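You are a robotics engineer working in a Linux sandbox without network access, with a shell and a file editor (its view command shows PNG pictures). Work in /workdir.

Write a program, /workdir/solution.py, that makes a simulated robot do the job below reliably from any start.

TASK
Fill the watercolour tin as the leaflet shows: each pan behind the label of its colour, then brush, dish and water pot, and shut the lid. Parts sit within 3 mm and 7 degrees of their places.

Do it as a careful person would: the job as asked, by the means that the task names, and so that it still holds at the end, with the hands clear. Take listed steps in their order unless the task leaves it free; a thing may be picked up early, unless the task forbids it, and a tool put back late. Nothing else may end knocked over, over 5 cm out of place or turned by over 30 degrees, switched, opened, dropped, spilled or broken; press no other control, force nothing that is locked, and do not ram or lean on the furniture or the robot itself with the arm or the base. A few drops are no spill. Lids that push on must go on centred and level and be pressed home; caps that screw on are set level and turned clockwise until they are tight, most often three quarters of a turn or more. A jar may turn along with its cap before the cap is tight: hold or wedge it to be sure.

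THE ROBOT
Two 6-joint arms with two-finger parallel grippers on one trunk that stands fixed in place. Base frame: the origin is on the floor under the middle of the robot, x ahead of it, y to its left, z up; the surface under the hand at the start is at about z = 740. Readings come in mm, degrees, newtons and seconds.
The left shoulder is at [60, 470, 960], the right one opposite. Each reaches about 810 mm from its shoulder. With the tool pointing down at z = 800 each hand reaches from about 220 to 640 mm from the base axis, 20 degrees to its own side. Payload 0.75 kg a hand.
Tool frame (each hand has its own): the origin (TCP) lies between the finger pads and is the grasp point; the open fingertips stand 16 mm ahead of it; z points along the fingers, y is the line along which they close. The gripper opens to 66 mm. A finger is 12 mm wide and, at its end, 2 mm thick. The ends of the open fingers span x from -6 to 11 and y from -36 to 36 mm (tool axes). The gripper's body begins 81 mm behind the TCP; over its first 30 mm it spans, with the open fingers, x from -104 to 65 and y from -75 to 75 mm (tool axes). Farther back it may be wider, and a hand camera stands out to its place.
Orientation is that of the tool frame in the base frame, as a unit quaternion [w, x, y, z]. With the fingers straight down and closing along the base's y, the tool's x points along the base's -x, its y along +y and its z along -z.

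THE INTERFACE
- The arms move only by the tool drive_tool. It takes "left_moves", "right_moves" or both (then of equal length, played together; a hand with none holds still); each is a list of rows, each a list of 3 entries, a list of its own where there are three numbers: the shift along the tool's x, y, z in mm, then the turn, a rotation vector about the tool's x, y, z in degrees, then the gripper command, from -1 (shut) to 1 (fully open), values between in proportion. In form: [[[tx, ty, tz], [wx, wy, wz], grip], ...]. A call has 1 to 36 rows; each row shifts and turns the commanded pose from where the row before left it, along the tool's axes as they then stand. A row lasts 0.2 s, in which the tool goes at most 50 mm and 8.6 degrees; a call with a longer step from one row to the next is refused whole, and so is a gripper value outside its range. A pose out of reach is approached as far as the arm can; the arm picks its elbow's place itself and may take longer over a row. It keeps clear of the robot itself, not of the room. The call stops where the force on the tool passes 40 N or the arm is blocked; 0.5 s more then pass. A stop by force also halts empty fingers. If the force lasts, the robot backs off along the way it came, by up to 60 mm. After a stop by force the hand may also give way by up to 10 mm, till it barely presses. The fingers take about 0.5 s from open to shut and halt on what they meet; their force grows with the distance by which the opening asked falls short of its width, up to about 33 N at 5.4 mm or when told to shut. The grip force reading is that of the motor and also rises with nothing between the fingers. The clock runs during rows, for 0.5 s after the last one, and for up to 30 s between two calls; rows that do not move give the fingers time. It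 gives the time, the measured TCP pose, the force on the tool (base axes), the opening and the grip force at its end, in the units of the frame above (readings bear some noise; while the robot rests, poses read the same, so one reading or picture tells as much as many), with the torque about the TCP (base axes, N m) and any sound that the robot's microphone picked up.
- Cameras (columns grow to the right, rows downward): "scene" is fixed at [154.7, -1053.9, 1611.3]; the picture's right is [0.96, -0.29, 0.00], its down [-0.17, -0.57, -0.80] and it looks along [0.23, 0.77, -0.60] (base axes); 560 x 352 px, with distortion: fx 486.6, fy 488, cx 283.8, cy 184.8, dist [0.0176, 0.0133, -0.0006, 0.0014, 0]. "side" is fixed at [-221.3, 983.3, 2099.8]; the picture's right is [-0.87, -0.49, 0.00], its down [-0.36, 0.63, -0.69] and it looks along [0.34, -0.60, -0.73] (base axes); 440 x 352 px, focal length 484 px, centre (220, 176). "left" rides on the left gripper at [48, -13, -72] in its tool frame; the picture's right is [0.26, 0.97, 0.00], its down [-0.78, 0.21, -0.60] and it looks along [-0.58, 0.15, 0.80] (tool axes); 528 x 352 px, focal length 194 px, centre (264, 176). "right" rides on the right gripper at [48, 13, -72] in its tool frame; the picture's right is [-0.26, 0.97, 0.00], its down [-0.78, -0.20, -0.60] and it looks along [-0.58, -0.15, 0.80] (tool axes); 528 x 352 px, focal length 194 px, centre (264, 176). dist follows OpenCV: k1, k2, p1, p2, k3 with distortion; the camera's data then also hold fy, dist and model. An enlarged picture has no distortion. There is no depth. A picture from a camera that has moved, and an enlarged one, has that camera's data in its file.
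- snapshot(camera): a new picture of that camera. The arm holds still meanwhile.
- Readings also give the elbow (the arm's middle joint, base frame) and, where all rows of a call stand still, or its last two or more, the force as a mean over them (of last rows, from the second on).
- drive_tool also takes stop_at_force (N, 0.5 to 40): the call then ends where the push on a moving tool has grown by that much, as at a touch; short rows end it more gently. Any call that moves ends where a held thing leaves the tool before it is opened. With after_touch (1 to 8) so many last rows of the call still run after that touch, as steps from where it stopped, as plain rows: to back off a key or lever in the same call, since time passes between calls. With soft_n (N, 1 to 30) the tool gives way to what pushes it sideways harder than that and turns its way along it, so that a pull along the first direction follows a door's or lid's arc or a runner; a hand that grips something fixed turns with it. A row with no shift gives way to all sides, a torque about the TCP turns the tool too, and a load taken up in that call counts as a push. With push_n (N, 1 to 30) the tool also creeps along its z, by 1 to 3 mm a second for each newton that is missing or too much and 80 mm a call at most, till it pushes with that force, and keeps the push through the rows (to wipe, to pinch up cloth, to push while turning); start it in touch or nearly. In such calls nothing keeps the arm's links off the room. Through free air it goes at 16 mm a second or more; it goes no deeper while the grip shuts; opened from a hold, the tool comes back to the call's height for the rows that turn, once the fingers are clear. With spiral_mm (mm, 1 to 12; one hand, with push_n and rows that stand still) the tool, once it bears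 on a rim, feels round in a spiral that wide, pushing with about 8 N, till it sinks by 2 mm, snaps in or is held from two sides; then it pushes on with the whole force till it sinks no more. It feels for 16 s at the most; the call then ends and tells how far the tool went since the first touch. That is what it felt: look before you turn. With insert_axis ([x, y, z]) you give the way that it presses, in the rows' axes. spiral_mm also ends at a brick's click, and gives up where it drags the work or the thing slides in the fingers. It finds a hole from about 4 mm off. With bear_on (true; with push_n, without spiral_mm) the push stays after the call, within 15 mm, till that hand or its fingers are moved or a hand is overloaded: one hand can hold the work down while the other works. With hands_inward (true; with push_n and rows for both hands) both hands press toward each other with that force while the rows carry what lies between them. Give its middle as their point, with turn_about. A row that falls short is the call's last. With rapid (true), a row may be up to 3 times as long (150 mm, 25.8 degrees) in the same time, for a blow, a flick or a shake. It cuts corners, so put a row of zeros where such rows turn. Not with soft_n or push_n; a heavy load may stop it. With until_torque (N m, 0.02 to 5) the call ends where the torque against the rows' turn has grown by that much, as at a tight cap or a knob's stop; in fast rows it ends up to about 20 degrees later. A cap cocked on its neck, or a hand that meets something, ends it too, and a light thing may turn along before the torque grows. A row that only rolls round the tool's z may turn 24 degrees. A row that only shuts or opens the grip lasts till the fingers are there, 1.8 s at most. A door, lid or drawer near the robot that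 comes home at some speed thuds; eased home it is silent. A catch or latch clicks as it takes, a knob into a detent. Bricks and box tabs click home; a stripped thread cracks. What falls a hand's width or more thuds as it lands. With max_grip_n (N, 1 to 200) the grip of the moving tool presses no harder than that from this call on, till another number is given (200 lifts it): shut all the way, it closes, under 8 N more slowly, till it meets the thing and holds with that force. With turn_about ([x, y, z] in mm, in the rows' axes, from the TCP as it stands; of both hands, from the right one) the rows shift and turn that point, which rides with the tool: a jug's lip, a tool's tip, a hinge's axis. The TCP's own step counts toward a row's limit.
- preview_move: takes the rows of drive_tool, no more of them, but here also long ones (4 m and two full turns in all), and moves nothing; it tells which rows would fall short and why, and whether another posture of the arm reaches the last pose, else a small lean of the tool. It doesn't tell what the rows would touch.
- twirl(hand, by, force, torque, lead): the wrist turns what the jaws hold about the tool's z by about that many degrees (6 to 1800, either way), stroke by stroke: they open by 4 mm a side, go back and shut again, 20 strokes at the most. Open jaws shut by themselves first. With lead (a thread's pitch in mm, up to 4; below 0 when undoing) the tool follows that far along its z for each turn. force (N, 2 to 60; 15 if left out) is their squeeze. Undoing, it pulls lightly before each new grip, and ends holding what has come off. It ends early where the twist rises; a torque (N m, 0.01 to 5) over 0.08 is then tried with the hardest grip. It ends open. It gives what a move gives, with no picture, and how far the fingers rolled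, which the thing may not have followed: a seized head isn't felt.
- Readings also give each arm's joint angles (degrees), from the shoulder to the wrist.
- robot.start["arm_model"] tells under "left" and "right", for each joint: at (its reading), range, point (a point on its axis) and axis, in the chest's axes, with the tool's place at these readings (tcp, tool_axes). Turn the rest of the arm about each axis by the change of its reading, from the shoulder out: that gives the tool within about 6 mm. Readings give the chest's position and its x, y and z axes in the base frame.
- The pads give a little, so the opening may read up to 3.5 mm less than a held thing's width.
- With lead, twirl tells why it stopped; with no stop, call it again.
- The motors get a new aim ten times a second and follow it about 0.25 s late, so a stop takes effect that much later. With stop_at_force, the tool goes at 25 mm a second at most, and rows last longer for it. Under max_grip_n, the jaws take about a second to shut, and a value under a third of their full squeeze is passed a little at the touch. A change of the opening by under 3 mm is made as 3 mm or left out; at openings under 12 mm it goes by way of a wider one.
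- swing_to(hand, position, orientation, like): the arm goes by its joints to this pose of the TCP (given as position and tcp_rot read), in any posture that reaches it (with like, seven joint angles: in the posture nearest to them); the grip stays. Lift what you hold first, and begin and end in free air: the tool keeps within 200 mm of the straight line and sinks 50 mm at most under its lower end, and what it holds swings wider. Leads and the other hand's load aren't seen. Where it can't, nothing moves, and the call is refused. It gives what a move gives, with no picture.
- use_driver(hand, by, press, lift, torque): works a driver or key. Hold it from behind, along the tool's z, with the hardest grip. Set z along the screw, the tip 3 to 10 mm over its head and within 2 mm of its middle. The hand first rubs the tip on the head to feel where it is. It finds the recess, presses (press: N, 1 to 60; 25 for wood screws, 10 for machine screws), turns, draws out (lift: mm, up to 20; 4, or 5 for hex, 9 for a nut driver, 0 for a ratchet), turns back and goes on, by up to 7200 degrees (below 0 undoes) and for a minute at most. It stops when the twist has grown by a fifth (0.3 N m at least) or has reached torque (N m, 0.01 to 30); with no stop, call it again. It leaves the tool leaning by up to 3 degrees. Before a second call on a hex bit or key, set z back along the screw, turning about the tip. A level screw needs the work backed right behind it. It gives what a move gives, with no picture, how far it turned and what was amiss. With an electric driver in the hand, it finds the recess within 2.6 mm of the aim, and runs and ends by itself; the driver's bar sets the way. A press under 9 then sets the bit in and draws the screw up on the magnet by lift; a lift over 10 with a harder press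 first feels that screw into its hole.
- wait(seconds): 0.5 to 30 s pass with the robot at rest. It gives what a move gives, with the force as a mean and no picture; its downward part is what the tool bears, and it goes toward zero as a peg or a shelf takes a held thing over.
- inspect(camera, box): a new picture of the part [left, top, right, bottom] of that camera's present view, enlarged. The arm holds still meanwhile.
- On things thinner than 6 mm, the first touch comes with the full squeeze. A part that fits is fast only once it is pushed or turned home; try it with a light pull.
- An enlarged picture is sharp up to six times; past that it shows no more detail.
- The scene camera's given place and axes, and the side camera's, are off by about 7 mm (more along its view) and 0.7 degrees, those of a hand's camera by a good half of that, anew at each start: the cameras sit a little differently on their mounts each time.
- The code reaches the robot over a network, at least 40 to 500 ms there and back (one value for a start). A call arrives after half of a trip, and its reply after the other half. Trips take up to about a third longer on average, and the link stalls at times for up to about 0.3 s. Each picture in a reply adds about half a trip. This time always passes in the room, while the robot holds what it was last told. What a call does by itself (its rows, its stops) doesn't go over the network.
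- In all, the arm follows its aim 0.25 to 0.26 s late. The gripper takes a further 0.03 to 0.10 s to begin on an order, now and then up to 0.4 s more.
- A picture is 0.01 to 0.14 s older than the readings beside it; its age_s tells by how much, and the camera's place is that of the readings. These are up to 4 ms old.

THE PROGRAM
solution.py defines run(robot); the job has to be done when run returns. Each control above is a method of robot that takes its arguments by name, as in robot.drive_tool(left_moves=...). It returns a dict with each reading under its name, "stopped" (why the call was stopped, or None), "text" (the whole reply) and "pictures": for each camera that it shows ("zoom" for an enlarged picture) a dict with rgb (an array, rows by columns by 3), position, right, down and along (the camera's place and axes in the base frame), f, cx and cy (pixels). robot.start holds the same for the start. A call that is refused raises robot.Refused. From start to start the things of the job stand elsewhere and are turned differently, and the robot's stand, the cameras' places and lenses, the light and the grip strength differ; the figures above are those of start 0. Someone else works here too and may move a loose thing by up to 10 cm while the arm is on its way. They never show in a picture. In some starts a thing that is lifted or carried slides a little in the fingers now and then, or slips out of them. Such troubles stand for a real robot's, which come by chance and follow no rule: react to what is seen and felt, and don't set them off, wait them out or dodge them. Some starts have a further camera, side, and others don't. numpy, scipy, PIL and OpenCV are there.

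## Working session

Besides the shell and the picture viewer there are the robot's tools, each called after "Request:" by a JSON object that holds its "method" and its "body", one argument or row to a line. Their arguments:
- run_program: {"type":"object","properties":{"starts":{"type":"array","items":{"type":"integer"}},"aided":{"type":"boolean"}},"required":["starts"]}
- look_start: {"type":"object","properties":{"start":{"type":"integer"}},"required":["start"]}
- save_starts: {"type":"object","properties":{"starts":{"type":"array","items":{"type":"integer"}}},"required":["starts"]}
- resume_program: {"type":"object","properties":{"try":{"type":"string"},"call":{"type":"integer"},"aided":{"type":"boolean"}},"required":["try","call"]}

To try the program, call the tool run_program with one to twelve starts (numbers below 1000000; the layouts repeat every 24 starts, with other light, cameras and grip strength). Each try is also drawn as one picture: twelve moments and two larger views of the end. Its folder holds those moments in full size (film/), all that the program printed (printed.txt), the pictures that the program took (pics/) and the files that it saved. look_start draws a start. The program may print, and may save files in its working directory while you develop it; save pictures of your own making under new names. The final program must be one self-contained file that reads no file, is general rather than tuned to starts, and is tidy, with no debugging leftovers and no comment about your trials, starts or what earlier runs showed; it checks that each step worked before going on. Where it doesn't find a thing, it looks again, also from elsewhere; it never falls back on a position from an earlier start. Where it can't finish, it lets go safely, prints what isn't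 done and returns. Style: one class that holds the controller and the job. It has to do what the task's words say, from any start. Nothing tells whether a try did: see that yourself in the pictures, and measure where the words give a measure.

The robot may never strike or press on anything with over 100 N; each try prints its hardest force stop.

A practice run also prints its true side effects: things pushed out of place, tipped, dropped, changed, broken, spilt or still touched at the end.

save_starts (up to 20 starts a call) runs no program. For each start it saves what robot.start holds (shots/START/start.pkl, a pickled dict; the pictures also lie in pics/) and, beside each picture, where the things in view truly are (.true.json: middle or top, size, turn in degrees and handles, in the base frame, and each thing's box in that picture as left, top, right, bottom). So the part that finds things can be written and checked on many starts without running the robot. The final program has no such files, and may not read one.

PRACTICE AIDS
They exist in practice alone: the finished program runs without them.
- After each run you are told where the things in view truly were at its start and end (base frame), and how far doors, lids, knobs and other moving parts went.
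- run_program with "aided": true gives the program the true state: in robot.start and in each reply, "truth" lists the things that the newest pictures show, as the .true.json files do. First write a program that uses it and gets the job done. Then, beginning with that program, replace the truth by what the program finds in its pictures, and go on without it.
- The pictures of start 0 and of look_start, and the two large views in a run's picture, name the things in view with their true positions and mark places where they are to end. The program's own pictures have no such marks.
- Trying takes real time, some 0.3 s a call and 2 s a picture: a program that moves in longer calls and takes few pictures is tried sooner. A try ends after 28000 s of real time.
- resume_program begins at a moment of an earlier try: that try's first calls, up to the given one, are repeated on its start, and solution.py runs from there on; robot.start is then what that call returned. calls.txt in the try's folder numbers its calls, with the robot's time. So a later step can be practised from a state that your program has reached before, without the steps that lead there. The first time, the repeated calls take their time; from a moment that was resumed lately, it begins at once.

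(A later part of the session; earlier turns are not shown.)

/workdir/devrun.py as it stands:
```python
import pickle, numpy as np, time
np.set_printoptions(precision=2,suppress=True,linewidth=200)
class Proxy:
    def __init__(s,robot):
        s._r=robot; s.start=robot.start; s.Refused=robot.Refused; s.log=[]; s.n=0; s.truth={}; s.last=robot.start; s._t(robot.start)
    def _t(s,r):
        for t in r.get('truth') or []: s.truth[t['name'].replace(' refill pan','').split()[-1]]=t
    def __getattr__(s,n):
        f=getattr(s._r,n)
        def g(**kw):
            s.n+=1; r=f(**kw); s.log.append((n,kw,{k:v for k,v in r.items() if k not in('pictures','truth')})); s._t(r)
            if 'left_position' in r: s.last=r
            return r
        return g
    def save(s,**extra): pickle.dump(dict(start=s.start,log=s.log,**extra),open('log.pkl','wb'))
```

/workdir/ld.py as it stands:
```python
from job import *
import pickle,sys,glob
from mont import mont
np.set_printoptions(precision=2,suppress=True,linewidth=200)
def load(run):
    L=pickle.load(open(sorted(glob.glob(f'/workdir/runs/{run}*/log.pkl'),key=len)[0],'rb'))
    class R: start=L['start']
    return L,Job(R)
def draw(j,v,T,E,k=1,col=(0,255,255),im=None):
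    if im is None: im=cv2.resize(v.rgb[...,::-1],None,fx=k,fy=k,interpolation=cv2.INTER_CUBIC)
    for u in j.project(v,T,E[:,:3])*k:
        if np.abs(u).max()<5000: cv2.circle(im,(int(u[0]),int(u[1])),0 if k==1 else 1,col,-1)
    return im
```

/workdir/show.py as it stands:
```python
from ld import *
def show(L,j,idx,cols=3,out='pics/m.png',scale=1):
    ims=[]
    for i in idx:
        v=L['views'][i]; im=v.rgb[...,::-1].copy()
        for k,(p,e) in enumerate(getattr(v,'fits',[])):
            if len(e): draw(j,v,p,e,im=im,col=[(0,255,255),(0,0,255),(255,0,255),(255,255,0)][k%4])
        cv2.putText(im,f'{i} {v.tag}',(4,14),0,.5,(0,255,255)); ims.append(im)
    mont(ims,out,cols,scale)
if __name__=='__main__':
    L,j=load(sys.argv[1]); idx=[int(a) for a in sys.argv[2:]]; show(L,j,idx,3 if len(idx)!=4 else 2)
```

```bash
cd /workdir; sed -n 860,1300p job.py
```

```text
        """Scans a place; with unrest, from a viewpoint that is varied at random."""
        dx, dy, distance, yaw = unrest * self.random.uniform([-30, -30, -80, -15], [30, 30, 0, 45])
        target = np.array([x + dx, y + dy, BOARD])
        arm = self.nearest_arm(target)
        view = self.look_from_above(arm, target, 270 + distance, (yaw - 105) * arm.side, 1.5)
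        if view:
            self.scan(view, target)

    def find(self, part):
        """Looks for a part, first around where it last was and then all over the table."""
        places = [(x, self.tin[1, 3] + y) for y in (305, -305, 200, -200, 420, -420, 90, -90) for x in (340, 540)]
        if part.last is not None:
            around = [(0, 0), (-70, 70), (70, -70), (70, 70), (-70, -70)]
            places = [part.last[:2] + shift for shift in around] + sorted(places, key=lambda p: norm(p - part.last[:2]))
        for x, y in places:
            self.scan_at(x, y, min(part.tries / 3, 1))
            if part.pose is not None and not self.missed_at(part, part.pose):
                return
        part.misses.clear()
        if part.pose is None:
            raise Trouble('it is not to be seen')

    def lose(self, part, place):
        part.pose, part.last, part.rest, part.seated = None, place[:3, 3], None, False

    # Planning

    @staticmethod
    def width(kind, hold):
        return float(np.abs(hold[1, :2]) @ kind.size[:2]) if kind in (PAN, DISH) else kind.size[1]

    def slack(self, part):
        return 7 if self.over_tin(part.pose[:3, 3]) else 12

    def strain(self, arm, hand):
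        """How awkward a pose is: a hand works best upright, with its camera on the side of its shoulder."""
        wrist = self.wrist(arm, hand)
        if norm(wrist) > REACH:
            return np.inf
        tilt = tilt_of(hand)
        return tilt + 2 * max(tilt - 25, 0) + 4 * (1 + hand[:2, 0] @ wrist[:2] / norm(wrist[:2]))

    def crowding(self, arm, part, hand, opening):
        """How much a pose lacks room for the fingers and the hand."""
        if not self.reaches(arm, hand):
            return np.inf
        points = self.hull(hand, opening)
        boxes = [(self.tin @ pose, size) for pose, size in TIN_WALLS]
        boxes += [(self.tin @ other.slot if other.seated else other.pose, other.kind.size) for other in self.parts
                  if other is not part and (other.seated or other.pose is not None)]
        room = min(distance_to_box(points, *box) for box in boxes)
        return 8 * max(3 - room, 0) + 3 * max(14 - distance_to_box(points, self.lid(LID_OPEN), LID_SIZE), 0)

    def free_spots(self, part):
        """Places on the bare mat in front of the tin where one hand can leave a part for the other, with costs."""
        length, width, height = part.kind.size
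        ground = lattice(np.arange(-length / 2 - 6, length / 2 + 7, 4), np.linspace(-1, 1, 12) * (12 + width / 2),
                         (-height,))
        others = [other for other in self.parts if other is not part and other.pose is not None and not other.seated]
        finisher, spots = self.nearest_arm(carry(self.tin, part.slot[:3, 3])), []
        for x, y, yaw in product(range(-120, 121, 30), (-118, -134), (0, 30, -30)):
            spot = level([*carry(self.tin, [x, y, 0])[:2], TABLE + height], yaw_of(self.tin) + yaw)
            red, green, blue = self.colours_at(self.mat, spot, ground).T + 15
            taken = any(distance_to_box(carry(spot, ground), other.pose, other.kind.size) < 8 for other in others)
            if np.mean(green > 1.08 * np.sqrt(red * blue)) > .97 and not taken:
                stretch = norm(spot[:2, 3] - finisher.points[1, :2])
                cost = 35 + 40 * part.relays + .35 * max(stretch - 570, 0) + .05 * abs(yaw) - .1 * (y + 118)
                spots.append((cost, spot))
        return spots

    def destination(self, arm, part, hold, spots, limit=np.inf, aside=False):
        """The best place to bring a part held like this: its cost, its pose and whether it is the part's slot."""
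        options = []
        for cost, place, home in [(1000 * aside, self.tin @ part.slot, True)] + [(*spot, False) for spot in spots]:
            for alike in part.kind.alike if cost < limit else ():
                hand = place @ alike @ inv(hold)
                outside = max(abs(carry(inv(self.tin), carry(hand, arm.eye[:3, 3]))[0]) - 110, 0) if home else 0
                options.append((cost + self.strain(arm, hand) + .08 * outside, hand, place @ alike, home))
        best = limit, None, False
        for cost, hand, place, home in sorted(options, key=lambda option: option[0]):
            if cost < best[0]:
                cost += self.crowding(arm, part, raised(hand, 2), self.width(part.kind, hold) + 8)
                best = min(best, (cost, place, home), key=lambda option: option[0])
        return best

    def plan(self, part, spots):
        """The best way to take a part: the arm, the hand's pose on the part, and whether it then goes home."""
        kind, options = part.kind, []
        floor = INSERT + .5 if part.pose[2, 3] - kind.size[2] > TABLE + 4 else TABLE
        for arm, side, lean in product(self.arms, kind.sides, (0, 8, 15, 20, 25, 30, 35, 40)):
            grasp = side @ raised(frame(kind.grip, pointing_down(0, lean)), 5 * np.sin(np.radians(lean)))
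            width = self.width(kind, inv(grasp))
            cost = .3 * self.strain(arm, part.pose @ grasp) + .6 * (width - kind.size[1])
            options.append((cost + self.random.uniform(0, 8) * np.clip(part.tries - 3, 0, 4), arm, grasp, width))
        best = 200, None, None, False
        for cost, arm, grasp, width in sorted(options, key=lambda option: option[0]):
            if cost < best[0]:
                opening = width + self.slack(part)
                sunk = max(floor - self.hull(part.pose @ grasp, opening)[:, 2].min(), 0) * (kind is BRUSH)
                grasp = raised(grasp, sunk)
                cost += self.crowding(arm, part, part.pose @ grasp, opening) + 8 * sunk
                more, place, home = self.destination(arm, part, inv(grasp), spots, best[0] - cost)
                if place is not None:
                    best = cost + more, arm, grasp, home
        return best

    def mat_spots(self, arm, part):
        if gap(self.surveyed, self.tin)[0] > 25:
            self.survey_tin(arm)
        return self.free_spots(part)

    # Picking and placing

    def take(self, part):
        """Finds a part, makes sure of it from close by and grips it."""
        if part.pose is None:
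            self.find(part)
        cost, arm, grasp, _ = self.plan(part, [])
        if cost > 35:
            cost, arm, grasp, _ = self.plan(part, self.mat_spots(self.arm, part))
        if arm is None:
            self.lose(part, part.pose)
            raise Trouble('no hand can take it')
        self.engage(arm)
        arm.grip = (self.width(part.kind, inv(grasp)) + self.slack(part)) / 33 - 1
        self.travel(arm, self.within_reach(arm, raised(part.pose @ grasp, 45)))
        self.confirm(arm, part, 6, 7, 4)
        for _ in range(3):
            self.ease(arm, raised(part.pose @ grasp, 15))
            before = part.pose
            self.confirm(arm, part, 1, 1.5, 1)
            if gap(before, part.pose)[0] < 4:
                break
        self.ease(arm, part.pose @ grasp, .15)
        if self.lower(arm, part.pose @ grasp, np.inf, 0) > 3.5:
            self.lose(part, part.pose)
            raise Trouble('the fingers did not get down beside it')
        error = inv(self.hand(arm)) @ part.pose @ grasp
        arm.hold = frame(error[:3, 3] * [1, 0, 1], turn(turn_of(error) * [0, 1, 0])) @ inv(grasp)
        arm.part, part.last = part, part.pose[:3, 3]
        self.set_opening(arm, 0)
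        self.check_grip(arm)
        return arm

    def fetch(self, part):
        arm = self.take(part)
        self.move(arm, self.within_reach(arm, raised(self.hand(arm), 30)), step=12)
        self.see_hold(arm)

    def slide(self, part):
        """Shifts the brush along its groove."""
        shift = (part.slot - part.rest)[0, 3] - .5
        arm = self.take(part)
        goal = raised(frame(shift * self.tin[:3, 0]) @ self.hand(arm), 1.5)
        for _ in range(3):
            if norm(self.ease(arm, goal)[:2]) < 1:
                break
        self.let_go(arm)
        self.verify(part)

    def confirm(self, arm, part, yaw, shift, height):
        """Measures a loose part from close by and checks its colour."""
        kind, view = part.kind, self.look_at(arm, part.kind, part.pose)
        tilt = .3 + min(tilt_of(part.pose), 2)
        on_mat = level([*part.pose[:2, 3], TABLE + kind.size[2]], yaw_of(part.pose))
        pose = self.see_part(view, kind, .56, .96 if kind is BRUSH else .6,
                             (0, part.pose, [tilt, tilt, yaw, shift, shift, height]),
                             (.03, on_mat, [.3, .3, 8, 9, 9, 2]), (.12, part.pose, [6, 6, 8, 9, 9, 5]))
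        if pose is None or self.over_tin(pose[:3, 3]) and pose[2, 3] < INSERT + kind.seat - 4:
            part.misses.append(part.pose)
            self.lose(part, part.pose)
            raise Trouble('it is not where it was')
        part.pose, colour = pose, self.colour_of(view, kind, pose)
        if kind is BRUSH and self.bristles(view, pose @ REVERSED) > max(self.bristles(view, pose), 0) + .12:
            part.pose = pose @ REVERSED
            raise Trouble('it lies the other way round')
        if colour is not None and kind is PAN:
            self.name_things([SimpleNamespace(kind=PAN, pose=pose, colour=colour, trust=1.6, doubt=0)])
            if part.pose is not pose:
                raise Trouble('the pan that was taken for it has another colour')

    def check_grip(self, arm):
        if abs(arm.opening + 1 - self.width(arm.part.kind, arm.hold)) > 4:
            raise Trouble('it is not properly in the fingers')

    def see_hold(self, arm):
        """Follows the held part if it has clearly slid or turned between the fingers."""
        self.check_grip(arm)
        kind, hand = arm.part.kind, self.hand(arm)
        guess, loose = hand @ arm.hold, [.5, 8, .5, 4, .3, 4]
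        pose = self.see_part(self.look_at(arm, kind, guess), kind, .6, .8, (0, guess, [.1, .3, .1, .2, .1, .2], hand),
                             (.1, guess, [.1, .3, .1, 4, .1, .2], hand), (.15, guess, loose, hand),
                             (.15, guess, loose, hand, slice(-64, None)))
        if pose is not None:
            arm.hold = inv(hand) @ pose

    def see_both(self, arm, shift):
        """Measures the held part and the tin. Returns how far the tin is from where it was thought."""
        self.see_hold(arm)
        tin = self.see_tin(self.look(arm), .6, shift / 3, shift, 1.2, self.load(arm))
        if tin is None:
            self.survey_tin(arm)
            return np.inf
        moved, self.tin = norm(carry(tin, arm.part.slot[:3, 3]) - carry(self.tin, arm.part.slot[:3, 3])), tin
        return moved

    def deliver(self, arm, aside=False):
        """Brings the held part home, or aside to where it can be taken anew if this hand cannot."""
        part = arm.part
        for _ in range(5):
            cost, place, home = self.destination(arm, part, arm.hold, [], aside=aside)
            if cost > 35:
                cost, place, home = self.destination(arm, part, arm.hold, self.mat_spots(arm, part), aside=aside)
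            if place is None:
                break
            alike = inv(part.slot) @ inv(self.tin) @ place
            over = inv(self.tin) @ place
            over[1:3, 3] = -35 if home else -70, part.kind.size[2] + 32
            self.travel(arm, self.within_reach(arm, self.tin @ over @ inv(arm.hold)))
            if self.see_both(arm, 9) > 20:
                continue
            if not home:
                return self.set_down(arm, level([*carry(self.tin, (inv(self.tin) @ place)[:3, 3])[:2], place[2, 3]], 0)
                                     @ frame(rotation=place[:3, :3]))
            if self.insert(arm, alike):
                self.let_go(arm)
                return self.verify(part, arm)
        raise Trouble('it could not be brought to its place')

    def insert(self, arm, alike):
        """Presses the held part into its slot, or holds the brush just over it, as its groove would catch a fingertip.
        Returns False if the tin has gone."""
        part = arm.part
        depth = part.kind.size[2] - part.kind.seat

        def goal(height, shift=(0, 0)):
            return self.tin @ frame([*shift, height]) @ part.slot @ alike @ inv(arm.hold)

        self.move(arm, self.within_reach(arm, goal(depth + 22)))
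        for shift in ((0, 0), (0, 0), (1.3, 0), (-1.3, 0), (0, 1.2), (0, -1.2)):
            for _ in range(3):
                self.ease(arm, goal(depth + 11, shift))
                moved = self.see_both(arm, 3)
                if moved > 20:
                    return False
                if moved < 3:
                    break
            stop = max(-self.hull(inv(self.tin) @ goal(0), arm.opening + 8)[:, 2].min(), 0)
            last = stop + 1.2 if part.kind is BRUSH else -3.5
            if self.lower(arm, goal(0, shift), depth + 1, last) < max(min(stop + 2, 5), last + 3):
                return True
            self.move(arm, self.within_reach(arm, goal(depth + 20)), step=8)
        raise Trouble('it does not go into its slot')

    def let_go(self, arm):
        part, hand = arm.part, self.hand(arm)
        arm.part, part.pose, part.last = None, hand @ arm.hold, (hand @ arm.hold)[:3, 3]
        for slack, height in ((8, 15), (2, 25)):
            self.set_opening(arm, self.width(part.kind, arm.hold) + slack)
            self.move(arm, self.within_reach(arm, raised(hand, height)), step=5)
            if (self.hand(arm) - hand)[2, 3] > 4:
                arm.grip = 1.
                return self.move(arm, self.within_reach(arm, raised(hand, 38)), step=12)
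        raise Trouble('a finger is caught')

    def set_down(self, arm, place):
        part = arm.part
        self.move(arm, self.within_reach(arm, raised(place @ inv(arm.hold), 35)), raised(place @ inv(arm.hold), 15))
        self.ease(arm, raised(place @ inv(arm.hold), -2.5), 0)
        self.let_go(arm)
        part.pose, part.relays = level([*part.pose[:2, 3], place[2, 3]], yaw_of(part.pose)), part.relays + 1
        self.confirm(arm, part, 2, 3, 2)

    def verify(self, part, arm=None):
        """Looks whether a part is home; at first from where the arm stands, if one is given. Where the brush lies
        along its groove shows only from the side."""
        brush, size = part.kind is BRUSH, (*part.kind.size[:2], part.kind.seat + 2)
        part.seated, part.rest = False, None
        for yaw in (90, 60, 120):
            place = carry(self.tin, part.slot[:3, 3])
            if arm and not brush:
                view = self.look_at(arm, part.kind, self.tin @ part.slot, 1.5)
            else:
                arm = self.nearest_arm(place)
                view = self.look_from_above(arm, place, 165, yaw_of(self.tin) + yaw if brush else -yaw * arm.side, 1.5)
            tin = self.see_tin(view, .6, 1.5, 4, 1.2, [(self.tin @ part.slot, corners(*size))]) if view else None
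            if tin is None:
                self.survey_tin(arm)
            else:
                self.tin, spread = tin, [4, 4, 2, 6 if brush else 2, 2, 2.5]
                part.pose = self.see_part(view, part.kind, .58, 1, (0, tin @ part.slot, spread))
                if part.pose is not None and (not brush or self.bristles(view, part.pose) > .1):
                    part.rest = inv(tin) @ part.pose
                    part.seated = self.is_home(part, 1.8 if brush else 2.3)
                    if part.seated or brush or yaw != 90:
                        return
            arm = None
        self.lose(part, self.tin @ part.slot)

    @staticmethod
    def is_home(part, length):
        """Whether a part rests level in its slot, no farther off along it than a given length."""
        error = inv(part.slot) @ part.rest
        return norm(error[:2, 3] / [length, 2.3]) < 1 and error[2, 3] < 2.2 and tilt_of(error) < 4.5

    # The lid

    def fork(self, arm, style, angle, behind=0, away=0):
        """A hand that comes in from its own side and has the lid's edge between its open fingers."""
        radius, lean, yaw = style
        place = carry(frame(HINGE, turn([-angle, 0, 0])), [(max(yaw - 8, 0) * .4 - 112) * arm.side, -radius, 0])
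        rotation = pointing_down(90 - (90 - yaw) * arm.side, lean)
        return self.tin @ frame(place + [0, behind, 0], rotation) @ frame([0, 0, -away])

    def raise_lid(self):
        """Swings the lid over its hinge, to where it can be pushed down from above."""
        start = self.lid_angle if self.lid_angle > LID_RAISED else LID_OPEN
        for style, arm in product(FORKS, self.arms):
            if all(self.reaches(arm, self.fork(arm, style, *pose), REACH + 10, 4)
                   for pose in ((start, 23, 70), (start, 23), (95,), (58,), (58, 8, 60))):
                break
        else:
            raise Trouble('no hand reaches it')
        if arm is not self.arm:
            self.survey_tin(arm)
        self.travel(arm, self.fork(arm, style, start, 23, 70))
        self.move(arm, self.fork(arm, style, start, 23), step=10)
        self.move(arm, *[self.fork(arm, style, angle) for angle in [*np.arange(start - 2, 60, -5), 58]])
        self.move(arm, self.fork(arm, style, 58, 8), self.fork(arm, style, 58, 8, 60), step=8)
        self.lid_angle = LID_RAISED
        self.rise(arm, OVER_LID)

    def on_lid(self, arm, angle, above, lean):
        """A hand with its shut fingertips over the lid's outer face, near the catch."""
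        place = carry(inv(self.tin) @ self.lid(angle), [-10 * arm.side, -52, above])
        return self.tin @ frame(place, pointing_down(90 - 70 * arm.side, lean))

    def press_lid(self):
        """Pushes the lid down and presses it home, and feels whether it has come all the way."""
        arm, start = self.nearest_arm(carry(self.tin, [0, -56, 0])), max(self.lid_angle, 4)
        lean = next(lean for lean in range(10, 61, 5) if lean == 60 or all(
            self.reaches(arm, self.on_lid(arm, angle, 10, lean)) for angle in (start, 0)))
        self.engage(arm)
        arm.grip = -1.
        self.travel(arm, self.within_reach(arm, self.on_lid(arm, start, 40, lean)))
        self.move(arm, *[self.on_lid(arm, angle, 0, lean) for angle in np.arange(start + 4, 4, -4)], step=10)
        for depth in range(-6, 16, 3):
            height = self.ease(arm, self.on_lid(arm, 0, -depth, lean), 0, brief=True)[2] - depth
            if height + depth > 11:
                break
        self.lid_angle, self.pressed = 0, -6 < height < 1.5
        self.rise(arm, TRAVEL + 30)

    def close_lid(self):
        expected = self.lid_angle
        self.survey_tin(self.arm)
        if self.lid_angle > LID_RAISED or self.lid_angle == LID_RAISED and expected == 0:
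            self.raise_lid()
        elif self.lid_angle > 3 or not self.pressed:
            self.press_lid()
        else:
            self.shut = True

    # Recovering

    def rise(self, arm, height):
        hand = self.hand(arm)
        self.move(arm, self.within_reach(arm, raised(hand, max(height - hand[2, 3], 5))), step=10)

    def back_off(self):
        """Gets the working arm free after a mishap and notes a part that it has lost."""
        arm = self.arm
        self.anchor(arm)
        part = arm.part
        if part and abs(arm.opening + 1 - self.width(part.kind, arm.hold)) > 4:
            self.set_opening(arm, min(self.width(part.kind, arm.hold), 40) + 14 if arm.opening < 40 else 66)
            self.lose(part, self.hand(arm))
            arm.part = None
        self.rise(arm, OVER_LID if self.full else TRAVEL + 5)

    def persist(self, name, step, done, attempts):
        """Repeats a step until it has worked."""
        for _ in range(attempts):
            try:
                if not done():
                    step()
            except (Trouble, self.robot.Refused) as trouble:
                print('%s: %s' % (name, trouble))
                try:
                    self.back_off()
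                except (Trouble, self.robot.Refused):
                    self.anchor(self.arm)
        return done()

    # The job

    def install(self, part):
        part.tries += 1
        if self.arm.part:
            self.deliver(self.arm, aside=True)
        if part.last is not None and self.over_tin(part.last, 20):
            self.verify(part)
        if part.seated:
            return
        if part.kind is BRUSH and part.rest is not None and self.is_home(part, 25):
            self.slide(part)
        else:
            self.fetch(part)
            self.deliver(self.arm)

    def review(self):
        """Makes sure that every part is still home."""
        for part in sorted(self.parts, key=lambda part: part.slot[0, 3] * self.arm.side):
            self.verify(part, self.arm)
        self.full = all(part.seated for part in self.parts)

    def fill(self):
        for part in self.parts:
            if not self.persist(part.name, lambda: self.install(part), lambda: part.seated, 10):
                return
        self.review()

    def run(self):
        for arm in self.arms:
            self.anchor(arm)
        if self.persist('finding the tin', self.prepare, lambda: self.ready, 3):
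            if self.persist('filling', self.fill, lambda: self.full, 2):
                self.persist('lid', self.close_lid, lambda: self.shut, 10)
        self.persist('letting go', lambda: self.deliver(self.arm, aside=True), lambda: not self.arm.part, 3)
        for arm in self.arms:
            self.persist('parking', lambda: self.park(arm), lambda: arm.parked, 2)
        missing = ', '.join(part.name for part in self.parts if not part.seated)
        print('Done.' if self.shut else 'Not done: the lid is not shut. Not in place: %s.' % (missing or 'nothing'))


def run(robot):
    Job(robot).run()
```

```bash
cd /workdir; cat devbase.py; grep -n "REVIEW" -A70 runs/041_start65/trace.txt | cut -c1-220 | head -150
```

```text
from job import *
from devrun import *
import traceback,sys,time,copy,glob
def rel(A,B): D=inv(A)@B; return f'{D[:3,3].round(1)} {turn_of(D).round(1)}'
def tr(P,n):
    if n not in P.truth or 'tin' not in P.truth: return ''
    t=P.truth[n]; tin=P.truth['tin']; T=level(tin['centre'][:2]+[0],tin['yaw'])
    return f"TRUE {t['centre']} tilt {t['tilt']} off {(carry(inv(T),t['centre'])[:2]-SLOTS[n]).round(1)} dyaw {(t['yaw']-tin['yaw']+45)%90-45} tin {tin['centre'][:2]} {tin['yaw']}"
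class Dev(Job):
    def __init__(s,robot):
        s.moves=[]; s.views=[]; s.tag=''; s.f=open('trace.txt','w'); super().__init__(robot)
    def say(s,*a): print(f'[{s.robot.n} v{len(s.views)-1} {s.robot.last.get("clock",0):.0f}s]',*a,file=s.f,flush=True)
    steps=None
    def ease(s,arm,g,*a,**k):
        q=arm.joints.copy(); e=super().ease(arm,g,*a,**k); s.moves.append((arm.name,q,arm.joints.copy(),g,e,arm.lag.copy(),sys._getframe(1).f_code.co_name))
        f=s.robot.last[arm.name+'_contact_force']; t=s.robot.last['text']; snd=' '.join(l for l in t.split('\n') if 'click' in l or 'thud' in l or 'sound' in l)
        if s.steps is not None: s.steps.append(f'({e[0]:.1f} {e[1]:.1f} {e[2]:.1f}|{f[2]:.0f}{snd})')
        else: s.say('  ease',sys._getframe(1).f_code.co_name,f'z{g[2,3]:.1f}',e.round(1),f,snd)
        return e
    def look(s,arm,*a,**k):
        v=super().look(arm,*a,**k); v.arm=arm.name; v.truth=dict(s.robot.truth); v.tag=s.tag+' '+sys._getframe(1+(sys._getframe(1).f_code.co_name=='look_at')).f_code.co_name; v.call=s.robot.n; v.fits=[]; v.calls=[]; s.views.append(v); return v
    def fit(s,view,image,guess,start,edges,*a):
        r=super().fit(view,image,guess,start,edges,*a); s.lastfit=r
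        if hasattr(view,'fits'): view.fits.append((r[0],edges))
        return r
    def search(s,*a): r=super().search(*a); s.lastscore=r[1]; return r
    def match(s,view,kind,guess,spread,pivot=None,*a):
        r=super().match(view,kind,guess,spread,pivot,*a); p,h,sh=s.lastfit
        view.calls.append(('part',[n for n,x in KINDS.items() if x is kind][0],guess,spread,pivot,r))
        s.say('  part',sys._getframe(2).f_code.co_name,h,round(sh,2),round(float(s.lastscore),2),rel(guess,r[0]),f'z{r[0][2,3]:.1f}'); return r
    def lower(s,arm,g,c,l):
        s.steps=[]; h=super().lower(arm,g,c,l); s.say('  lower',round(h,1),'last',round(l,1),' '.join(s.steps)); s.steps=None; return h
    def see_tin(s,view,*a,**k):
        g=s.tin; r=super().see_tin(view,*a,**k); p,h,sh=s.lastfit
        view.calls.append(('tin',[(x.seated,x.rest) for x in s.parts],g,a,k,r))
        s.say('  tin',sys._getframe(1).f_code.co_name,'OK' if r is not None else 'FAIL',h,round(sh,2),round(float(s.lastscore),2),rel(g,r) if r is not None else '',f'z{p[2,3]:.1f} tilt{tilt_of(p):.1f}'); return r
    def calibrate_eye(s,arm): r=super().calibrate_eye(arm); s.say('eye',arm.name,r[0],r[1][:3,3].round(1)); return r
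    def calibrate(s,arm): s.tag='cal'; super().calibrate(arm); s.say('offsets',arm.offset.round(1),arm.white); s.tag='scan'
    def scan(s,*a):
        super().scan(*a); s.say('scan',' '.join(f'{p.name}:{p.pose[0,3]:.0f},{p.pose[1,3]:.0f},{yaw_of(p.pose):.0f}/{colour_misfit(p.colour,p.paint):.0f}' for p in s.parts if p.pose is not None and not p.seated))
    def plan(s,part,spots):
        t=time.time(); r=super().plan(part,spots); s.say(' plan',len(spots),round(r[0],1),r[1] and (r[1].name,round(tilt_of(r[2])),round(yaw_of(r[2]))),r[3],f'{time.time()-t:.1f}s'); return r
    def install(s,part): s.tag=part.name; s.say('INSTALL',part.name); s.checkpoint(); super().install(part)
    def raise_lid(s): s.tag='lid'; s.say('RAISE'); super().raise_lid()
    def press_lid(s): s.tag='lid'; s.say('PRESS'); super().press_lid(); s.say('PRESSED',s.pressed)
    def close_lid(s): s.tag='lid'; s.say('CLOSE'); s.checkpoint(); super().close_lid()
    def review(s): s.tag='review'; s.say('REVIEW'); s.checkpoint(); super().review()
    def prepare(s): super().prepare(); s.say('BASE',[rel(np.eye(4),inv(s.tin)@a.base@s.tin) for a in s.arms])
    def see_face(s,view):
        t=time.time(); r=super().see_face(view); s.say('  face',r is not None,s.lastfit[1:],f'{time.time()-t:.1f}s'); return r
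    def survey_tin(s,arm):
        r=super().survey_tin(arm); T=s.robot.truth
        s.say('SURVEY',arm.name,s.tin[:3,3].round(1),round(yaw_of(s.tin),1),'lid',round(s.lid_angle,1),'TRUE',*((T['tin']['centre'],T['tin']['yaw'],T.get('lid',{}).get('now')) if 'tin' in T else ())); return r
    points=None
    def checkpoint(s):
        if s.points is None: s.points={}
        strip=lambda o,*k:{a:copy.deepcopy(b) for a,b in vars(o).items() if a not in k}
        s.points[s.robot.n]=dict(parts=[strip(p,'kind') for p in s.parts],arms=[dict(strip(a,'part'),part=a.part and a.part.name) for a in s.arms],arm=s.arm.name,
            job={k:getattr(s,k) for k in ('tin','surveyed','mat','lid_angle','shut','ready','full','pressed')})
    def restore(s,c):
        for p,d in zip(s.parts,c['parts']): vars(p).update(d)
        for a,d in zip(s.arms,c['arms']): vars(a).update(d); a.part=a.part and [p for p in s.parts if p.name==a.part][0]
        vars(s).update(c['job']); s.arm=[a for a in s.arms if a.name==c['arm']][0]
    def slide(s,part): s.say('SLIDE'); super().slide(part)
    def is_home(s,part,l):
        r=Job.is_home(part,l)
        if l<10: s.say(' HOME' if r else ' NOT HOME',part.name,rel(part.slot,part.rest),tr(s.robot,part.name))
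        return r
    def let_go(s,arm):
        n=s.robot.n; z=s.hand(arm)[2,3]; h=inv(s.tin@arm.part.slot)@s.hand(arm)@arm.hold; t=tilt_of(s.hand(arm)); super().let_go(arm); s.say('  LETGO calls',s.robot.n-n,'rose',round(s.hand(arm)[2,3]-z,1),'at',h[:3,3].round(1),f'tilt {t:.0f}')
    def back_off(s): s.say('TROUBLE',sys.exc_info()[1],s.arm.opening); super().back_off()
KINDS=dict(PAN=PAN,DISH=DISH,POT=POT,BRUSH=BRUSH,PALE_PAN=PALE_PAN)
def main(robot,exp=lambda j,P:j.run(),cls=Dev,resume=None):
    P=Proxy(robot); t=time.time()
    if resume:
        P.old=pickle.load(open(f'/workdir/runs/{resume[0]}/log.pkl','rb')); P.start=P.old['start']; P.n=resume[1]
    j=cls(P)
    if resume and resume[1] in (P.old.get('points') or {}): j.restore(P.old['points'][resume[1]])
    try: exp(j,P)
    except Exception: traceback.print_exc(file=sys.stdout)
    for a in j.arms: a.part=None
    P.save(moves=j.moves,views=j.views,arms=j.arms,points=j.points)
    print(f'real {time.time()-t:.0f}s cpu {time.process_time():.0f}s')
_print=print
def quiet():
    import job; seen={}
    def p(*a):
        k=' '.join(map(str,a)); seen[k]=seen.get(k,0)+1
        if seen[k]<=2: _print(k)
    job.print=p
quiet()
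416:[522 v156 754s] REVIEW
417-[523 v157 754s]   tin verify OK 41 0.71 0.21 [ 0.1 -0.   0. ] [-0.   0.   0.1] z750.4 tilt0.0
418-[523 v157 754s]   part verify 70 0.97 0.22 [-0.3  0.4 -0.3] [-0.1  0.3 -0.2] z758.0
419-[523 v157 754s]  HOME white [-0.3  0.4 -0.3] [-0.1  0.3 -0.2] TRUE [476.0, -165.0, 751.0] tilt 0 off [-1.1 -0.2] dyaw 0.0 tin [464.0, -65.0] -82.0
420-[524 v158 754s]   tin verify OK 58 0.97 0.35 [-0.1  0.  -0. ] [ 0.  0. -0.] z750.5 tilt0.2
421-[524 v158 754s]   part verify 0 0.0 0.0 [ 0. -0.  0.] [-0.  0.  0.] z758.1
422-[526 v159 758s]   tin verify OK 320 1.0 0.3 [-0.   1.3 -0.6] [-0.1 -0.2 -0.1] z750.2 tilt0.2
423-[526 v159 758s]   part verify 128 1.0 0.39 [-0.1  0.4 -0.3] [ 0.1 -0.2 -0.1] z757.6
424-[526 v159 758s]  HOME purple [-0.1  0.4 -0.3] [ 0.1 -0.2 -0.1] TRUE [432.0, -172.0, 751.0] tilt 0 off [-0.3  0.2] dyaw 0.0 tin [464.0, -65.0] -82.0
425-[527 v160 758s]   tin verify OK 337 0.99 0.32 [ 0.   0.  -0.1] [-0.  0. -0.] z750.1 tilt0.2
426-[527 v160 758s]   part verify 57 0.97 0.23 [-0.4  0.7  0.7] [-0.2 -0.2 -0. ] z763.1
427-[527 v160 758s]  HOME pot [-0.4  0.7  0.7] [-0.2 -0.2 -0. ] TRUE [530.0, -155.0, 753.0] tilt 0 off [-0.9  1. ] dyaw -4.0 tin [464.0, -65.0] -82.0
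428-[528 v161 758s]   tin verify OK 316 0.99 0.3 [-0.  0. -0.] [-0.  0.  0.] z750.0 tilt0.2
429-[528 v161 758s]   part verify 128 1.0 0.37 [-0.5 -0.1  0.2] [ 0.2 -0.1 -0.1] z757.9
430-[528 v161 758s]  HOME brown [-0.5 -0.1  0.2] [ 0.2 -0.1 -0.1] TRUE [469.0, -115.0, 751.0] tilt 0 off [-0.7 -0.2] dyaw 0.0 tin [464.0, -65.0] -82.0
431-[529 v162 758s]   tin verify OK 326 1.0 0.33 [-0.   0.1 -0. ] [-0.  0. -0.] z750.0 tilt0.1
432-[529 v162 758s]   part verify 114 0.99 0.32 [ 0.3 -0.  -0.1] [ 0.1 -0.   0.4] z757.5
433-[529 v162 758s]  HOME pink [ 0.3 -0.  -0.1] [ 0.1 -0.   0.4] TRUE [425.0, -122.0, 751.0] tilt 0 off [0.1 0.2] dyaw 0.0 tin [464.0, -65.0] -82.0
434-[530 v163 758s]   tin verify OK 306 0.99 0.34 [ 0.  -0.  -0.1] [-0. -0. -0.] z750.1 tilt0.2
435-[530 v163 758s]   part verify 96 1.0 0.28 [-0.4  0.8  1.3] [0.1 0.1 0. ] z758.2
436-[530 v163 758s]  HOME dish [-0.4  0.8  1.3] [0.1 0.1 0. ] TRUE [522.0, -99.0, 751.0] tilt 0 off [-0.4  0.9] dyaw 0.0 tin [464.0, -65.0] -82.0
437-[531 v164 758s]   tin verify OK 279 0.99 0.36 [-0. -0. -0.] [0.  0.  0.1] z750.0 tilt0.2
438-[531 v164 758s]   part verify 128 1.0 0.35 [0.3 0.7 0.1] [ 0.1 -0.   0. ] z757.5
439-[531 v164 758s]  HOME green [0.3 0.7 0.1] [ 0.1 -0.   0. ] TRUE [463.0, -65.0, 751.0] tilt 0 off [-0.1  0.8] dyaw 0.0 tin [464.0, -65.0] -82.0
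440-[532 v165 758s]   tin verify OK 346 0.99 0.3 [ 0.   0.1 -0.2] [-0. -0. -0.] z749.8 tilt0.2
441-[532 v165 758s]   part verify 27 0.66 0.1 [ 0.2 -0.1 -0.2] [-0.1  0.3 -0.1] z757.0
442-[534 v166 764s]   tin verify OK 381 0.99 0.39 [-0.1 -0.1  0.6] [0.  0.1 0.1] z750.1 tilt0.1
443-[534 v166 764s]   part verify 128 1.0 0.39 [ 0.4 -0.  -0.4] [-0.2 -0.  -0.2] z757.4
444-[534 v166 764s]  HOME red [ 0.4 -0.  -0.4] [-0.2 -0.  -0.2] TRUE [418.0, -72.0, 751.0] tilt 0 off [0.5 0.3] dyaw 0.0 tin [464.0, -65.0] -82.0
445-[535 v167 764s]   tin verify OK 356 0.99 0.37 [ 0.1 -0.1 -0.1] [-0. -0.  0.] z750.0 tilt0.1
446-[535 v167 764s]   part verify 128 1.0 0.36 [0.2 0.3 0. ] [ 0.1 -0.2 -0. ] z757.7
447-[535 v167 764s]  HOME teal [0.2 0.3 0. ] [ 0.1 -0.2 -0. ] TRUE [456.0, -15.0, 751.0] tilt 0 off [0.3 0.8] dyaw 0.0 tin [464.0, -65.0] -82.0
448-[536 v168 764s]   tin verify OK 378 0.99 0.38 [ 0. -0.  0.] [-0.1 -0.  -0. ] z750.1 tilt0.1
449-[536 v168 764s]   part verify 111 0.88 0.36 [ 0.3  0.2 -0.4] [-0.1  0.2  0. ] z757.4
450-[536 v168 764s]  HOME orange [ 0.3  0.2 -0.4] [-0.1  0.2  0. ] TRUE [411.0, -21.0, 751.0] tilt 0 off [-0.   0.4] dyaw 0.0 tin [464.0, -65.0] -82.0
451-[539 v169 774s]   tin verify OK 85 0.89 0.34 [ 0.1 -0.9  0.1] [-0.   0.1 -0.2] z750.2 tilt0.1
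452-[539 v169 774s]   part verify 144 1.0 0.34 [-2.7  0.6  0.2] [0.  0.7 0.1] z759.0
453-[539 v169 774s]  NOT HOME brush [-2.7  0.6  0.2] [0.  0.7 0.1] TRUE [508.0, 1.0, 753.0] tilt 90 off [0.9 1. ] dyaw 0.0 tin [464.0, -65.0] -82.0
454-[540 v170 774s]   tin verify FAIL 69 0.38 0.14  z750.3 tilt0.0
455-[542 v171 778s]   tin survey_tin OK 469 0.87 0.25 [1.8 4.  0.8] [ 0.5  0.2 -0.1] z751.0 tilt0.5
456-[542 v171 778s] SURVEY left [459.9 -65.7 751. ] -83.4 lid 135 TRUE [464.0, -65.0, 747.0] -82.0 135.0
457-[544 v172 783s]   tin verify OK 372 0.92 0.32 [-2.9 -3.8 -0.6] [-0.6 -0.3  0. ] z750.3 tilt0.2
458-[544 v172 783s]   part verify 128 1.0 0.39 [ 0.5  0.2 -0.3] [-0.3  0.2  0.1] z757.6
459-[544 v172 783s]  HOME blue [ 0.5  0.2 -0.3] [-0.3  0.2  0.1] TRUE [449.0, 35.0, 751.0] tilt 0 off [0.7 0.9] dyaw 0.0 tin [464.0, -65.0] -82.0
460-[545 v173 783s]   tin verify OK 379 0.94 0.33 [-0.1 -0.1 -0.1] [-0. -0.  0.] z750.1 tilt0.3
461-[545 v173 783s]   part verify 72 0.86 0.25 [ 3.8 -0.3  2.1] [ 0.1 -2.   0.2] z760.0
462-[545 v173 783s]  NOT HOME yellow [ 3.8 -0.3  2.1] [ 0.1 -2.   0.2] TRUE [404.0, 30.0, 751.0] tilt 0 off [-0.6  0.6] dyaw 0.0 tin [464.0, -65.0] -82.0
463-[547 v174 785s]   tin verify OK 469 0.95 0.32 [1.2 0.7 0.3] [ 0.1  0.  -0. ] z750.5 tilt0.2
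464-[547 v174 785s]   part verify 128 1.0 0.37 [-0.1 -0.3 -0.4] [-0.1 -0.   0.2] z757.9
465-[547 v174 785s]  HOME yellow [-0.1 -0.3 -0.4] [-0.1 -0.   0.2] TRUE [404.0, 30.0, 751.0] tilt 0 off [-0.6  0.6] dyaw 0.0 tin [464.0, -65.0] -82.0
466-[547 v174 785s] INSTALL brush
467-[549 v175 789s]   tin verify OK 62 0.63 0.24 [-0.  -0.7 -0.5] [0.  0.  0.1] z750.0 tilt0.2
468-[549 v175 789s]   part verify 144 1.0 0.33 [-2.4  0.3  0.7] [0.  0.3 0. ] z759.3
469-[549 v175 789s]  NOT HOME brush [-2.4  0.3  0.7] [0.  0.3 0. ] TRUE [508.0, 1.0, 753.0] tilt 90 off [0.9 1. ] dyaw 0.0 tin [464.0, -65.0] -82.0
470-[549 v175 789s] SLIDE
471-[549 v175 789s]  plan 0 48.4 ('left', 25, 180) True 0.1s
472-[549 v175 789s]  plan 24 48.4 ('left', 25, 180) True 0.3s
473-[551 v176 794s]   part confirm 122 0.99 0.23 [ 0.7 -0.1 -0.2] [-0.  -0.  -0.3] z759.0
474-[552 v176 797s]   ease take z769.1 [ 0.1  1.1 -0.4] [-7.8, 6.3, -0.5] 
475-[553 v177 797s]   part confirm 142 0.99 0.22 [-0.3 -0.1  0.3] [-0.  -0.3 -0. ] z759.3
476-[554 v177 800s]   ease take z754.4 [-0.1 -0.4 -0.6] [0.7, -1.0, -1.6] 
477-[555 v177 801s]   lower -0.6 last 0 
478-[557 v177 805s]   ease slide z755.8 [ 0.1 -0.6  2.4] [-8.8, 7.9, -0.3] 
479-[560 v177 809s]   LETGO calls 3 rose 34.1 at [ 0.2 -0.1  5. ] tilt 25
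480-[562 v178 813s]   tin verify OK 86 0.97 0.35 [-2.7 -0.1 -0.1] [-0.   0.  -0.1] z750.0 tilt0.2
481-[562 v178 813s]   part verify 144 1.0 0.33 [2.6 0.7 0.5] [0.  0.4 0.2] z758.9
482-[562 v178 813s]  NOT HOME brush [2.6 0.7 0.5] [0.  0.4 0.2] TRUE [508.0, -1.0, 753.0] tilt 90 off [2.8 0.7] dyaw 0.0 tin [464.0, -65.0] -82.0
483-[562 v178 813s] INSTALL brush
484-[564 v179 816s]   tin verify OK 84 0.94 0.35 [ 0.   0.3 -0.1] [-0.   0.   0.1] z749.9 tilt0.2
485-[564 v179 816s]   part verify 144 1.0 0.33 [2.4 0.6 0.7] [0.  0.4 0.2] z759.1
486-[564 v179 816s]  NOT HOME brush [2.4 0.6 0.7] [0.  0.4 0.2] TRUE [508.0, -1.0, 753.0] tilt 90 off [2.8 0.7] dyaw 0.0 tin [464.0, -65.0] -82.0
--
501:[578 v182 842s] REVIEW
502-[579 v183 842s]   tin verify OK 51 0.94 0.34 [ 0.1 -0.4  0.4] [ 0.2 -0.   0. ] z750.3 tilt0.0
503-[579 v183 842s]   part verify 57 0.93 0.19 [ 0.5  0.7 -0.1] [ 0.  -0.2  0.1] z757.9
504-[579 v183 842s]  HOME blue [ 0.5  0.7 -0.1] [ 0.  -0.2  0.1] TRUE [449.0, 35.0, 751.0] tilt 0 off [0.7 0.9] dyaw 0.0 tin [464.0, -65.0] -82.0
505-[580 v184 842s]   tin verify OK 65 0.96 0.31 [ 0. -0.  0.] [0. 0. 0.] z750.3 tilt0.0
506-[580 v184 842s]   part verify 0 0.0 0.0 [ 0.  0. -0.] [ 0. -0. -0.] z758.0
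507-[582 v185 847s]   tin verify OK 416 0.96 0.35 [2.4 0.2 0.1] [-0.2 -0.1 -0.1] z750.3 tilt0.3
508-[582 v185 847s]   part verify 128 1.0 0.36 [-0.1 -0.3 -0.3] [-0.2 -0.1  0.2] z757.9
509-[582 v185 847s]  HOME yellow [-0.1 -0.3 -0.3] [-0.2 -0.1  0.2] TRUE [404.0, 30.0, 751.0] tilt 0 off [-0.6  0.6] dyaw 0.0 tin [464.0, -65.0] -82.0
510-[584 v186 851s]   tin verify OK 86 0.91 0.35 [-0.2 -0.6 -0.2] [0.3 0.1 0. ] z750.3 tilt0.0
511-[584 v186 851s]   part verify 144 1.0 0.33 [-2.3  0.8  0.2] [0.  1.  0.1] z759.2
512-[584 v186 851s]  NOT HOME brush [-2.3  0.8  0.2] [0.  1.  0.1] TRUE [508.0, 1.0, 753.0] tilt 90 off [0.9 1. ] dyaw 0.0 tin [464.0, -65.0] -82.0
513-[585 v187 851s]   tin verify FAIL 101 0.78 0.34  z750.2 tilt0.1
514-[587 v188 855s]   tin survey_tin OK 454 0.86 0.25 [1.2 3.9 0.4] [0.6 0.2 0.1] z750.6 tilt0.5
515-[587 v188 855s] SURVEY left [459.5 -65.  750.6] -83.2 lid 135 TRUE [464.0, -65.0, 747.0] -82.0 135.0
516-[590 v189 865s]   tin verify OK 254 0.91 0.36 [-0.9 -2.6 -0.5] [-0.5 -0.2  0.1] z750.1 tilt0.0
517-[590 v189 865s]   part verify 128 1.0 0.38 [ 0.2  0.2 -0.1] [ 0.  -0.3 -0. ] z757.7
518-[590 v189 865s]  HOME teal [ 0.2  0.2 -0.1] [ 0.  -0.3 -0. ] TRUE [456.0, -15.0, 751.0] tilt 0 off [0.3 0.8] dyaw 0.0 tin [464.0, -65.0] -82.0
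519-[591 v190 865s]   tin verify OK 256 0.91 0.35 [ 0.1 -0.  -0.1] [-0. -0.  0.] z750.0 tilt0.0
520-[591 v190 865s]   part verify 60 0.94 0.19 [-3.4 -0.2  2.3] [ 0.   2.2 -0. ] z760.0
521-[591 v190 865s]  NOT HOME orange [-3.4 -0.2  2.3] [ 0.   2.2 -0. ] TRUE [411.0, -21.0, 751.0] tilt 0 off [-0.   0.4] dyaw 0.0 tin [464.0, -65.0] -82.0
522-[593 v191 868s]   tin verify OK 337 0.91 0.35 [-0.1 -0.4 -0. ] [ 0.   0.  -0.2] z750.0 tilt0.0
523-[593 v191 868s]   part verify 128 1.0 0.4 [ 0.3  0.1 -0.1] [ 0.7 -0.7 -0.1] z757.6
524-[593 v191 868s]  HOME orange [ 0.3  0.1 -0.1] [ 0.7 -0.7 -0.1] TRUE [411.0, -21.0, 751.0] tilt 0 off [-0.   0.4] dyaw 0.0 tin [464.0, -65.0] -82.0
525-[594 v192 868s]   tin verify OK 344 0.91 0.35 [ 0.  -0.  -0.1] [-0. -0.  0.] z749.9 tilt0.0
526-[594 v192 868s]   part verify 128 1.0 0.36 [0.4 0.6 0.1] [0.5 0.2 0.1] z757.7
527-[594 v192 868s]  HOME green [0.4 0.6 0.1] [0.5 0.2 0.1] TRUE [463.0, -65.0, 751.0] tilt 0 off [-0.1  0.8] dyaw 0.0 tin [464.0, -65.0] -82.0
528-[595 v193 868s]   tin verify OK 356 0.92 0.31 [ 0.1  0.  -0.1] [ 0. -0. -0.] z749.8 tilt0.1
529-[595 v193 868s]   part verify 74 0.87 0.25 [-4.4 -0.2  0.4] [ 0.1  0.4 -0.1] z757.9
530-[595 v193 868s]  NOT HOME red [-4.4 -0.2  0.4] [ 0.1  0.4 -0.1] TRUE [418.0, -72.0, 751.0] tilt 0 off [0.5 0.3] dyaw 0.0 tin [464.0, -65.0] -82.0
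531-[597 v194 871s]   tin verify OK 412 0.93 0.36 [-0.1  0.5  0.2] [ 0. -0.  0.] z750.0 tilt0.1
532-[597 v194 871s]   part verify 128 1.0 0.39 [ 0.4 -0.1 -0.6] [-0.2  0.  -0.2] z757.1
533-[597 v194 871s]  HOME red [ 0.4 -0.1 -0.6] [-0.2  0.  -0.2] TRUE [418.0, -72.0, 751.0] tilt 0 off [0.5 0.3] dyaw 0.0 tin [464.0, -65.0] -82.0
534-[598 v195 871s]   tin verify OK 437 0.94 0.37 [ 0.  -0.1  0. ] [ 0.1 -0.1 -0. ] z750.0 tilt0.2
535-[598 v195 871s]   part verify 96 1.0 0.31 [-0.4  1.1  0.6] [0.8 0.5 0.2] z757.9
536-[598 v195 871s]  HOME dish [-0.4  1.1  0.6] [0.8 0.5 0.2] TRUE [522.0, -99.0, 751.0] tilt 0 off [-0.4  0.9] dyaw 0.0 tin [464.0, -65.0] -82.0
537-[599 v196 871s]   tin verify OK 429 0.93 0.31 [ 0.  -0.1 -0.1] [-0. -0.  0.] z749.9 tilt0.2
538-[599 v196 871s]   part verify 128 1.0 0.37 [-0.6 -0.  -0.1] [ 0.5  0.1 -0.1] z757.8
539-[599 v196 871s]  HOME brown [-0.6 -0.  -0.1] [ 0.5  0.1 -0.1] TRUE [469.0, -115.0, 751.0] tilt 0 off [-0.7 -0.2] dyaw 0.0 tin [464.0, -65.0] -82.0
540-[600 v197 871s]   tin verify OK 444 0.94 0.35 [ 0.1 -0.1 -0. ] [-0.  0.  0.] z749.9 tilt0.2
541-[600 v197 871s]   part verify 79 0.93 0.24 [-4.3 -0.1 -0.4] [ 0.  -0.6  0.3] z757.3
542-[600 v197 871s]  NOT HOME pink [-4.3 -0.1 -0.4] [ 0.  -0.6  0.3] TRUE [425.0, -122.0, 751.0] tilt 0 off [0.1 0.2] dyaw 0.0 tin [464.0, -65.0] -82.0
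543-[602 v198 875s]   tin verify OK 389 0.92 0.34 [-0.2  0.3  0.2] [-0. -0. -0.] z750.2 tilt0.2
544-[602 v198 875s]   part verify 128 1.0 0.38 [ 0.2 -0.1 -0.3] [-0.  -0.2  0.4] z757.6
545-[602 v198 875s]  HOME pink [ 0.2 -0.1 -0.3] [-0.  -0.2  0.4] TRUE [425.0, -122.0, 751.0] tilt 0 off [0.1 0.2] dyaw 0.0 tin [464.0, -65.0] -82.0
546-[603 v199 875s]   tin verify OK 390 0.92 0.31 [-0.  -0.1 -0.1] [-0.  0. -0.] z750.1 tilt0.1
547-[603 v199 875s]   part verify 84 0.88 0.32 [-0.7  1.   0.2] [0.4 0.  0. ] z762.7
548-[603 v199 875s]  HOME pot [-0.7  1.   0.2] [0.4 0.  0. ] TRUE [530.0, -155.0, 753.0] tilt 0 off [-0.9  1. ] dyaw -4.0 tin [464.0, -65.0] -82.0
549-[604 v200 875s]   tin verify OK 370 0.91 0.36 [-0.1  0.  -0. ] [ 0. -0.  0.] z750.1 tilt0.2
550-[604 v200 875s]   part verify 124 0.97 0.28 [-0.5 -0.2  0.3] [ 1. -0. -0.] z758.3
551-[604 v200 875s]  HOME white [-0.5 -0.2  0.3] [ 1. -0. -0.] TRUE [476.0, -165.0, 751.0] tilt 0 off [-1.1 -0.2] dyaw 0.0 tin [464.0, -65.0] -82.0
552-[605 v201 875s]   tin verify OK 405 0.94 0.36 [-0.   0.  -0.1] [ 0. -0.  0.] z749.9 tilt0.2
553-[605 v201 875s]   part verify 84 0.87 0.27 [-4.4  0.4 -0.4] [-0.  -0.5 -0.2] z757.4
554-[605 v201 875s]  NOT HOME purple [-4.4  0.4 -0.4] [-0.  -0.5 -0.2] TRUE [432.0, -172.0, 751.0] tilt 0 off [-0.3  0.2] dyaw 0.0 tin [464.0, -65.0] -82.0
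555-[607 v202 879s]   tin verify OK 329 0.94 0.32 [-0.1  0.1  0.3] [-0.1  0.1  0.1] z750.3 tilt0.1
556-[607 v202 879s]   part verify 128 1.0 0.39 [-0.1  0.4 -0.4] [ 0.1 -0.2 -0.2] z757.6
557-[607 v202 879s]  HOME purple [-0.1  0.4 -0.4] [ 0.1 -0.2 -0.2] TRUE [432.0, -172.0, 751.0] tilt 0 off [-0.3  0.2] dyaw 0.0 tin [464.0, -65.0] -82.0
```

```bash
cd /workdir; python show.py 041_start65 169 175 178 186 190 193 
```

```text
(no output)
```

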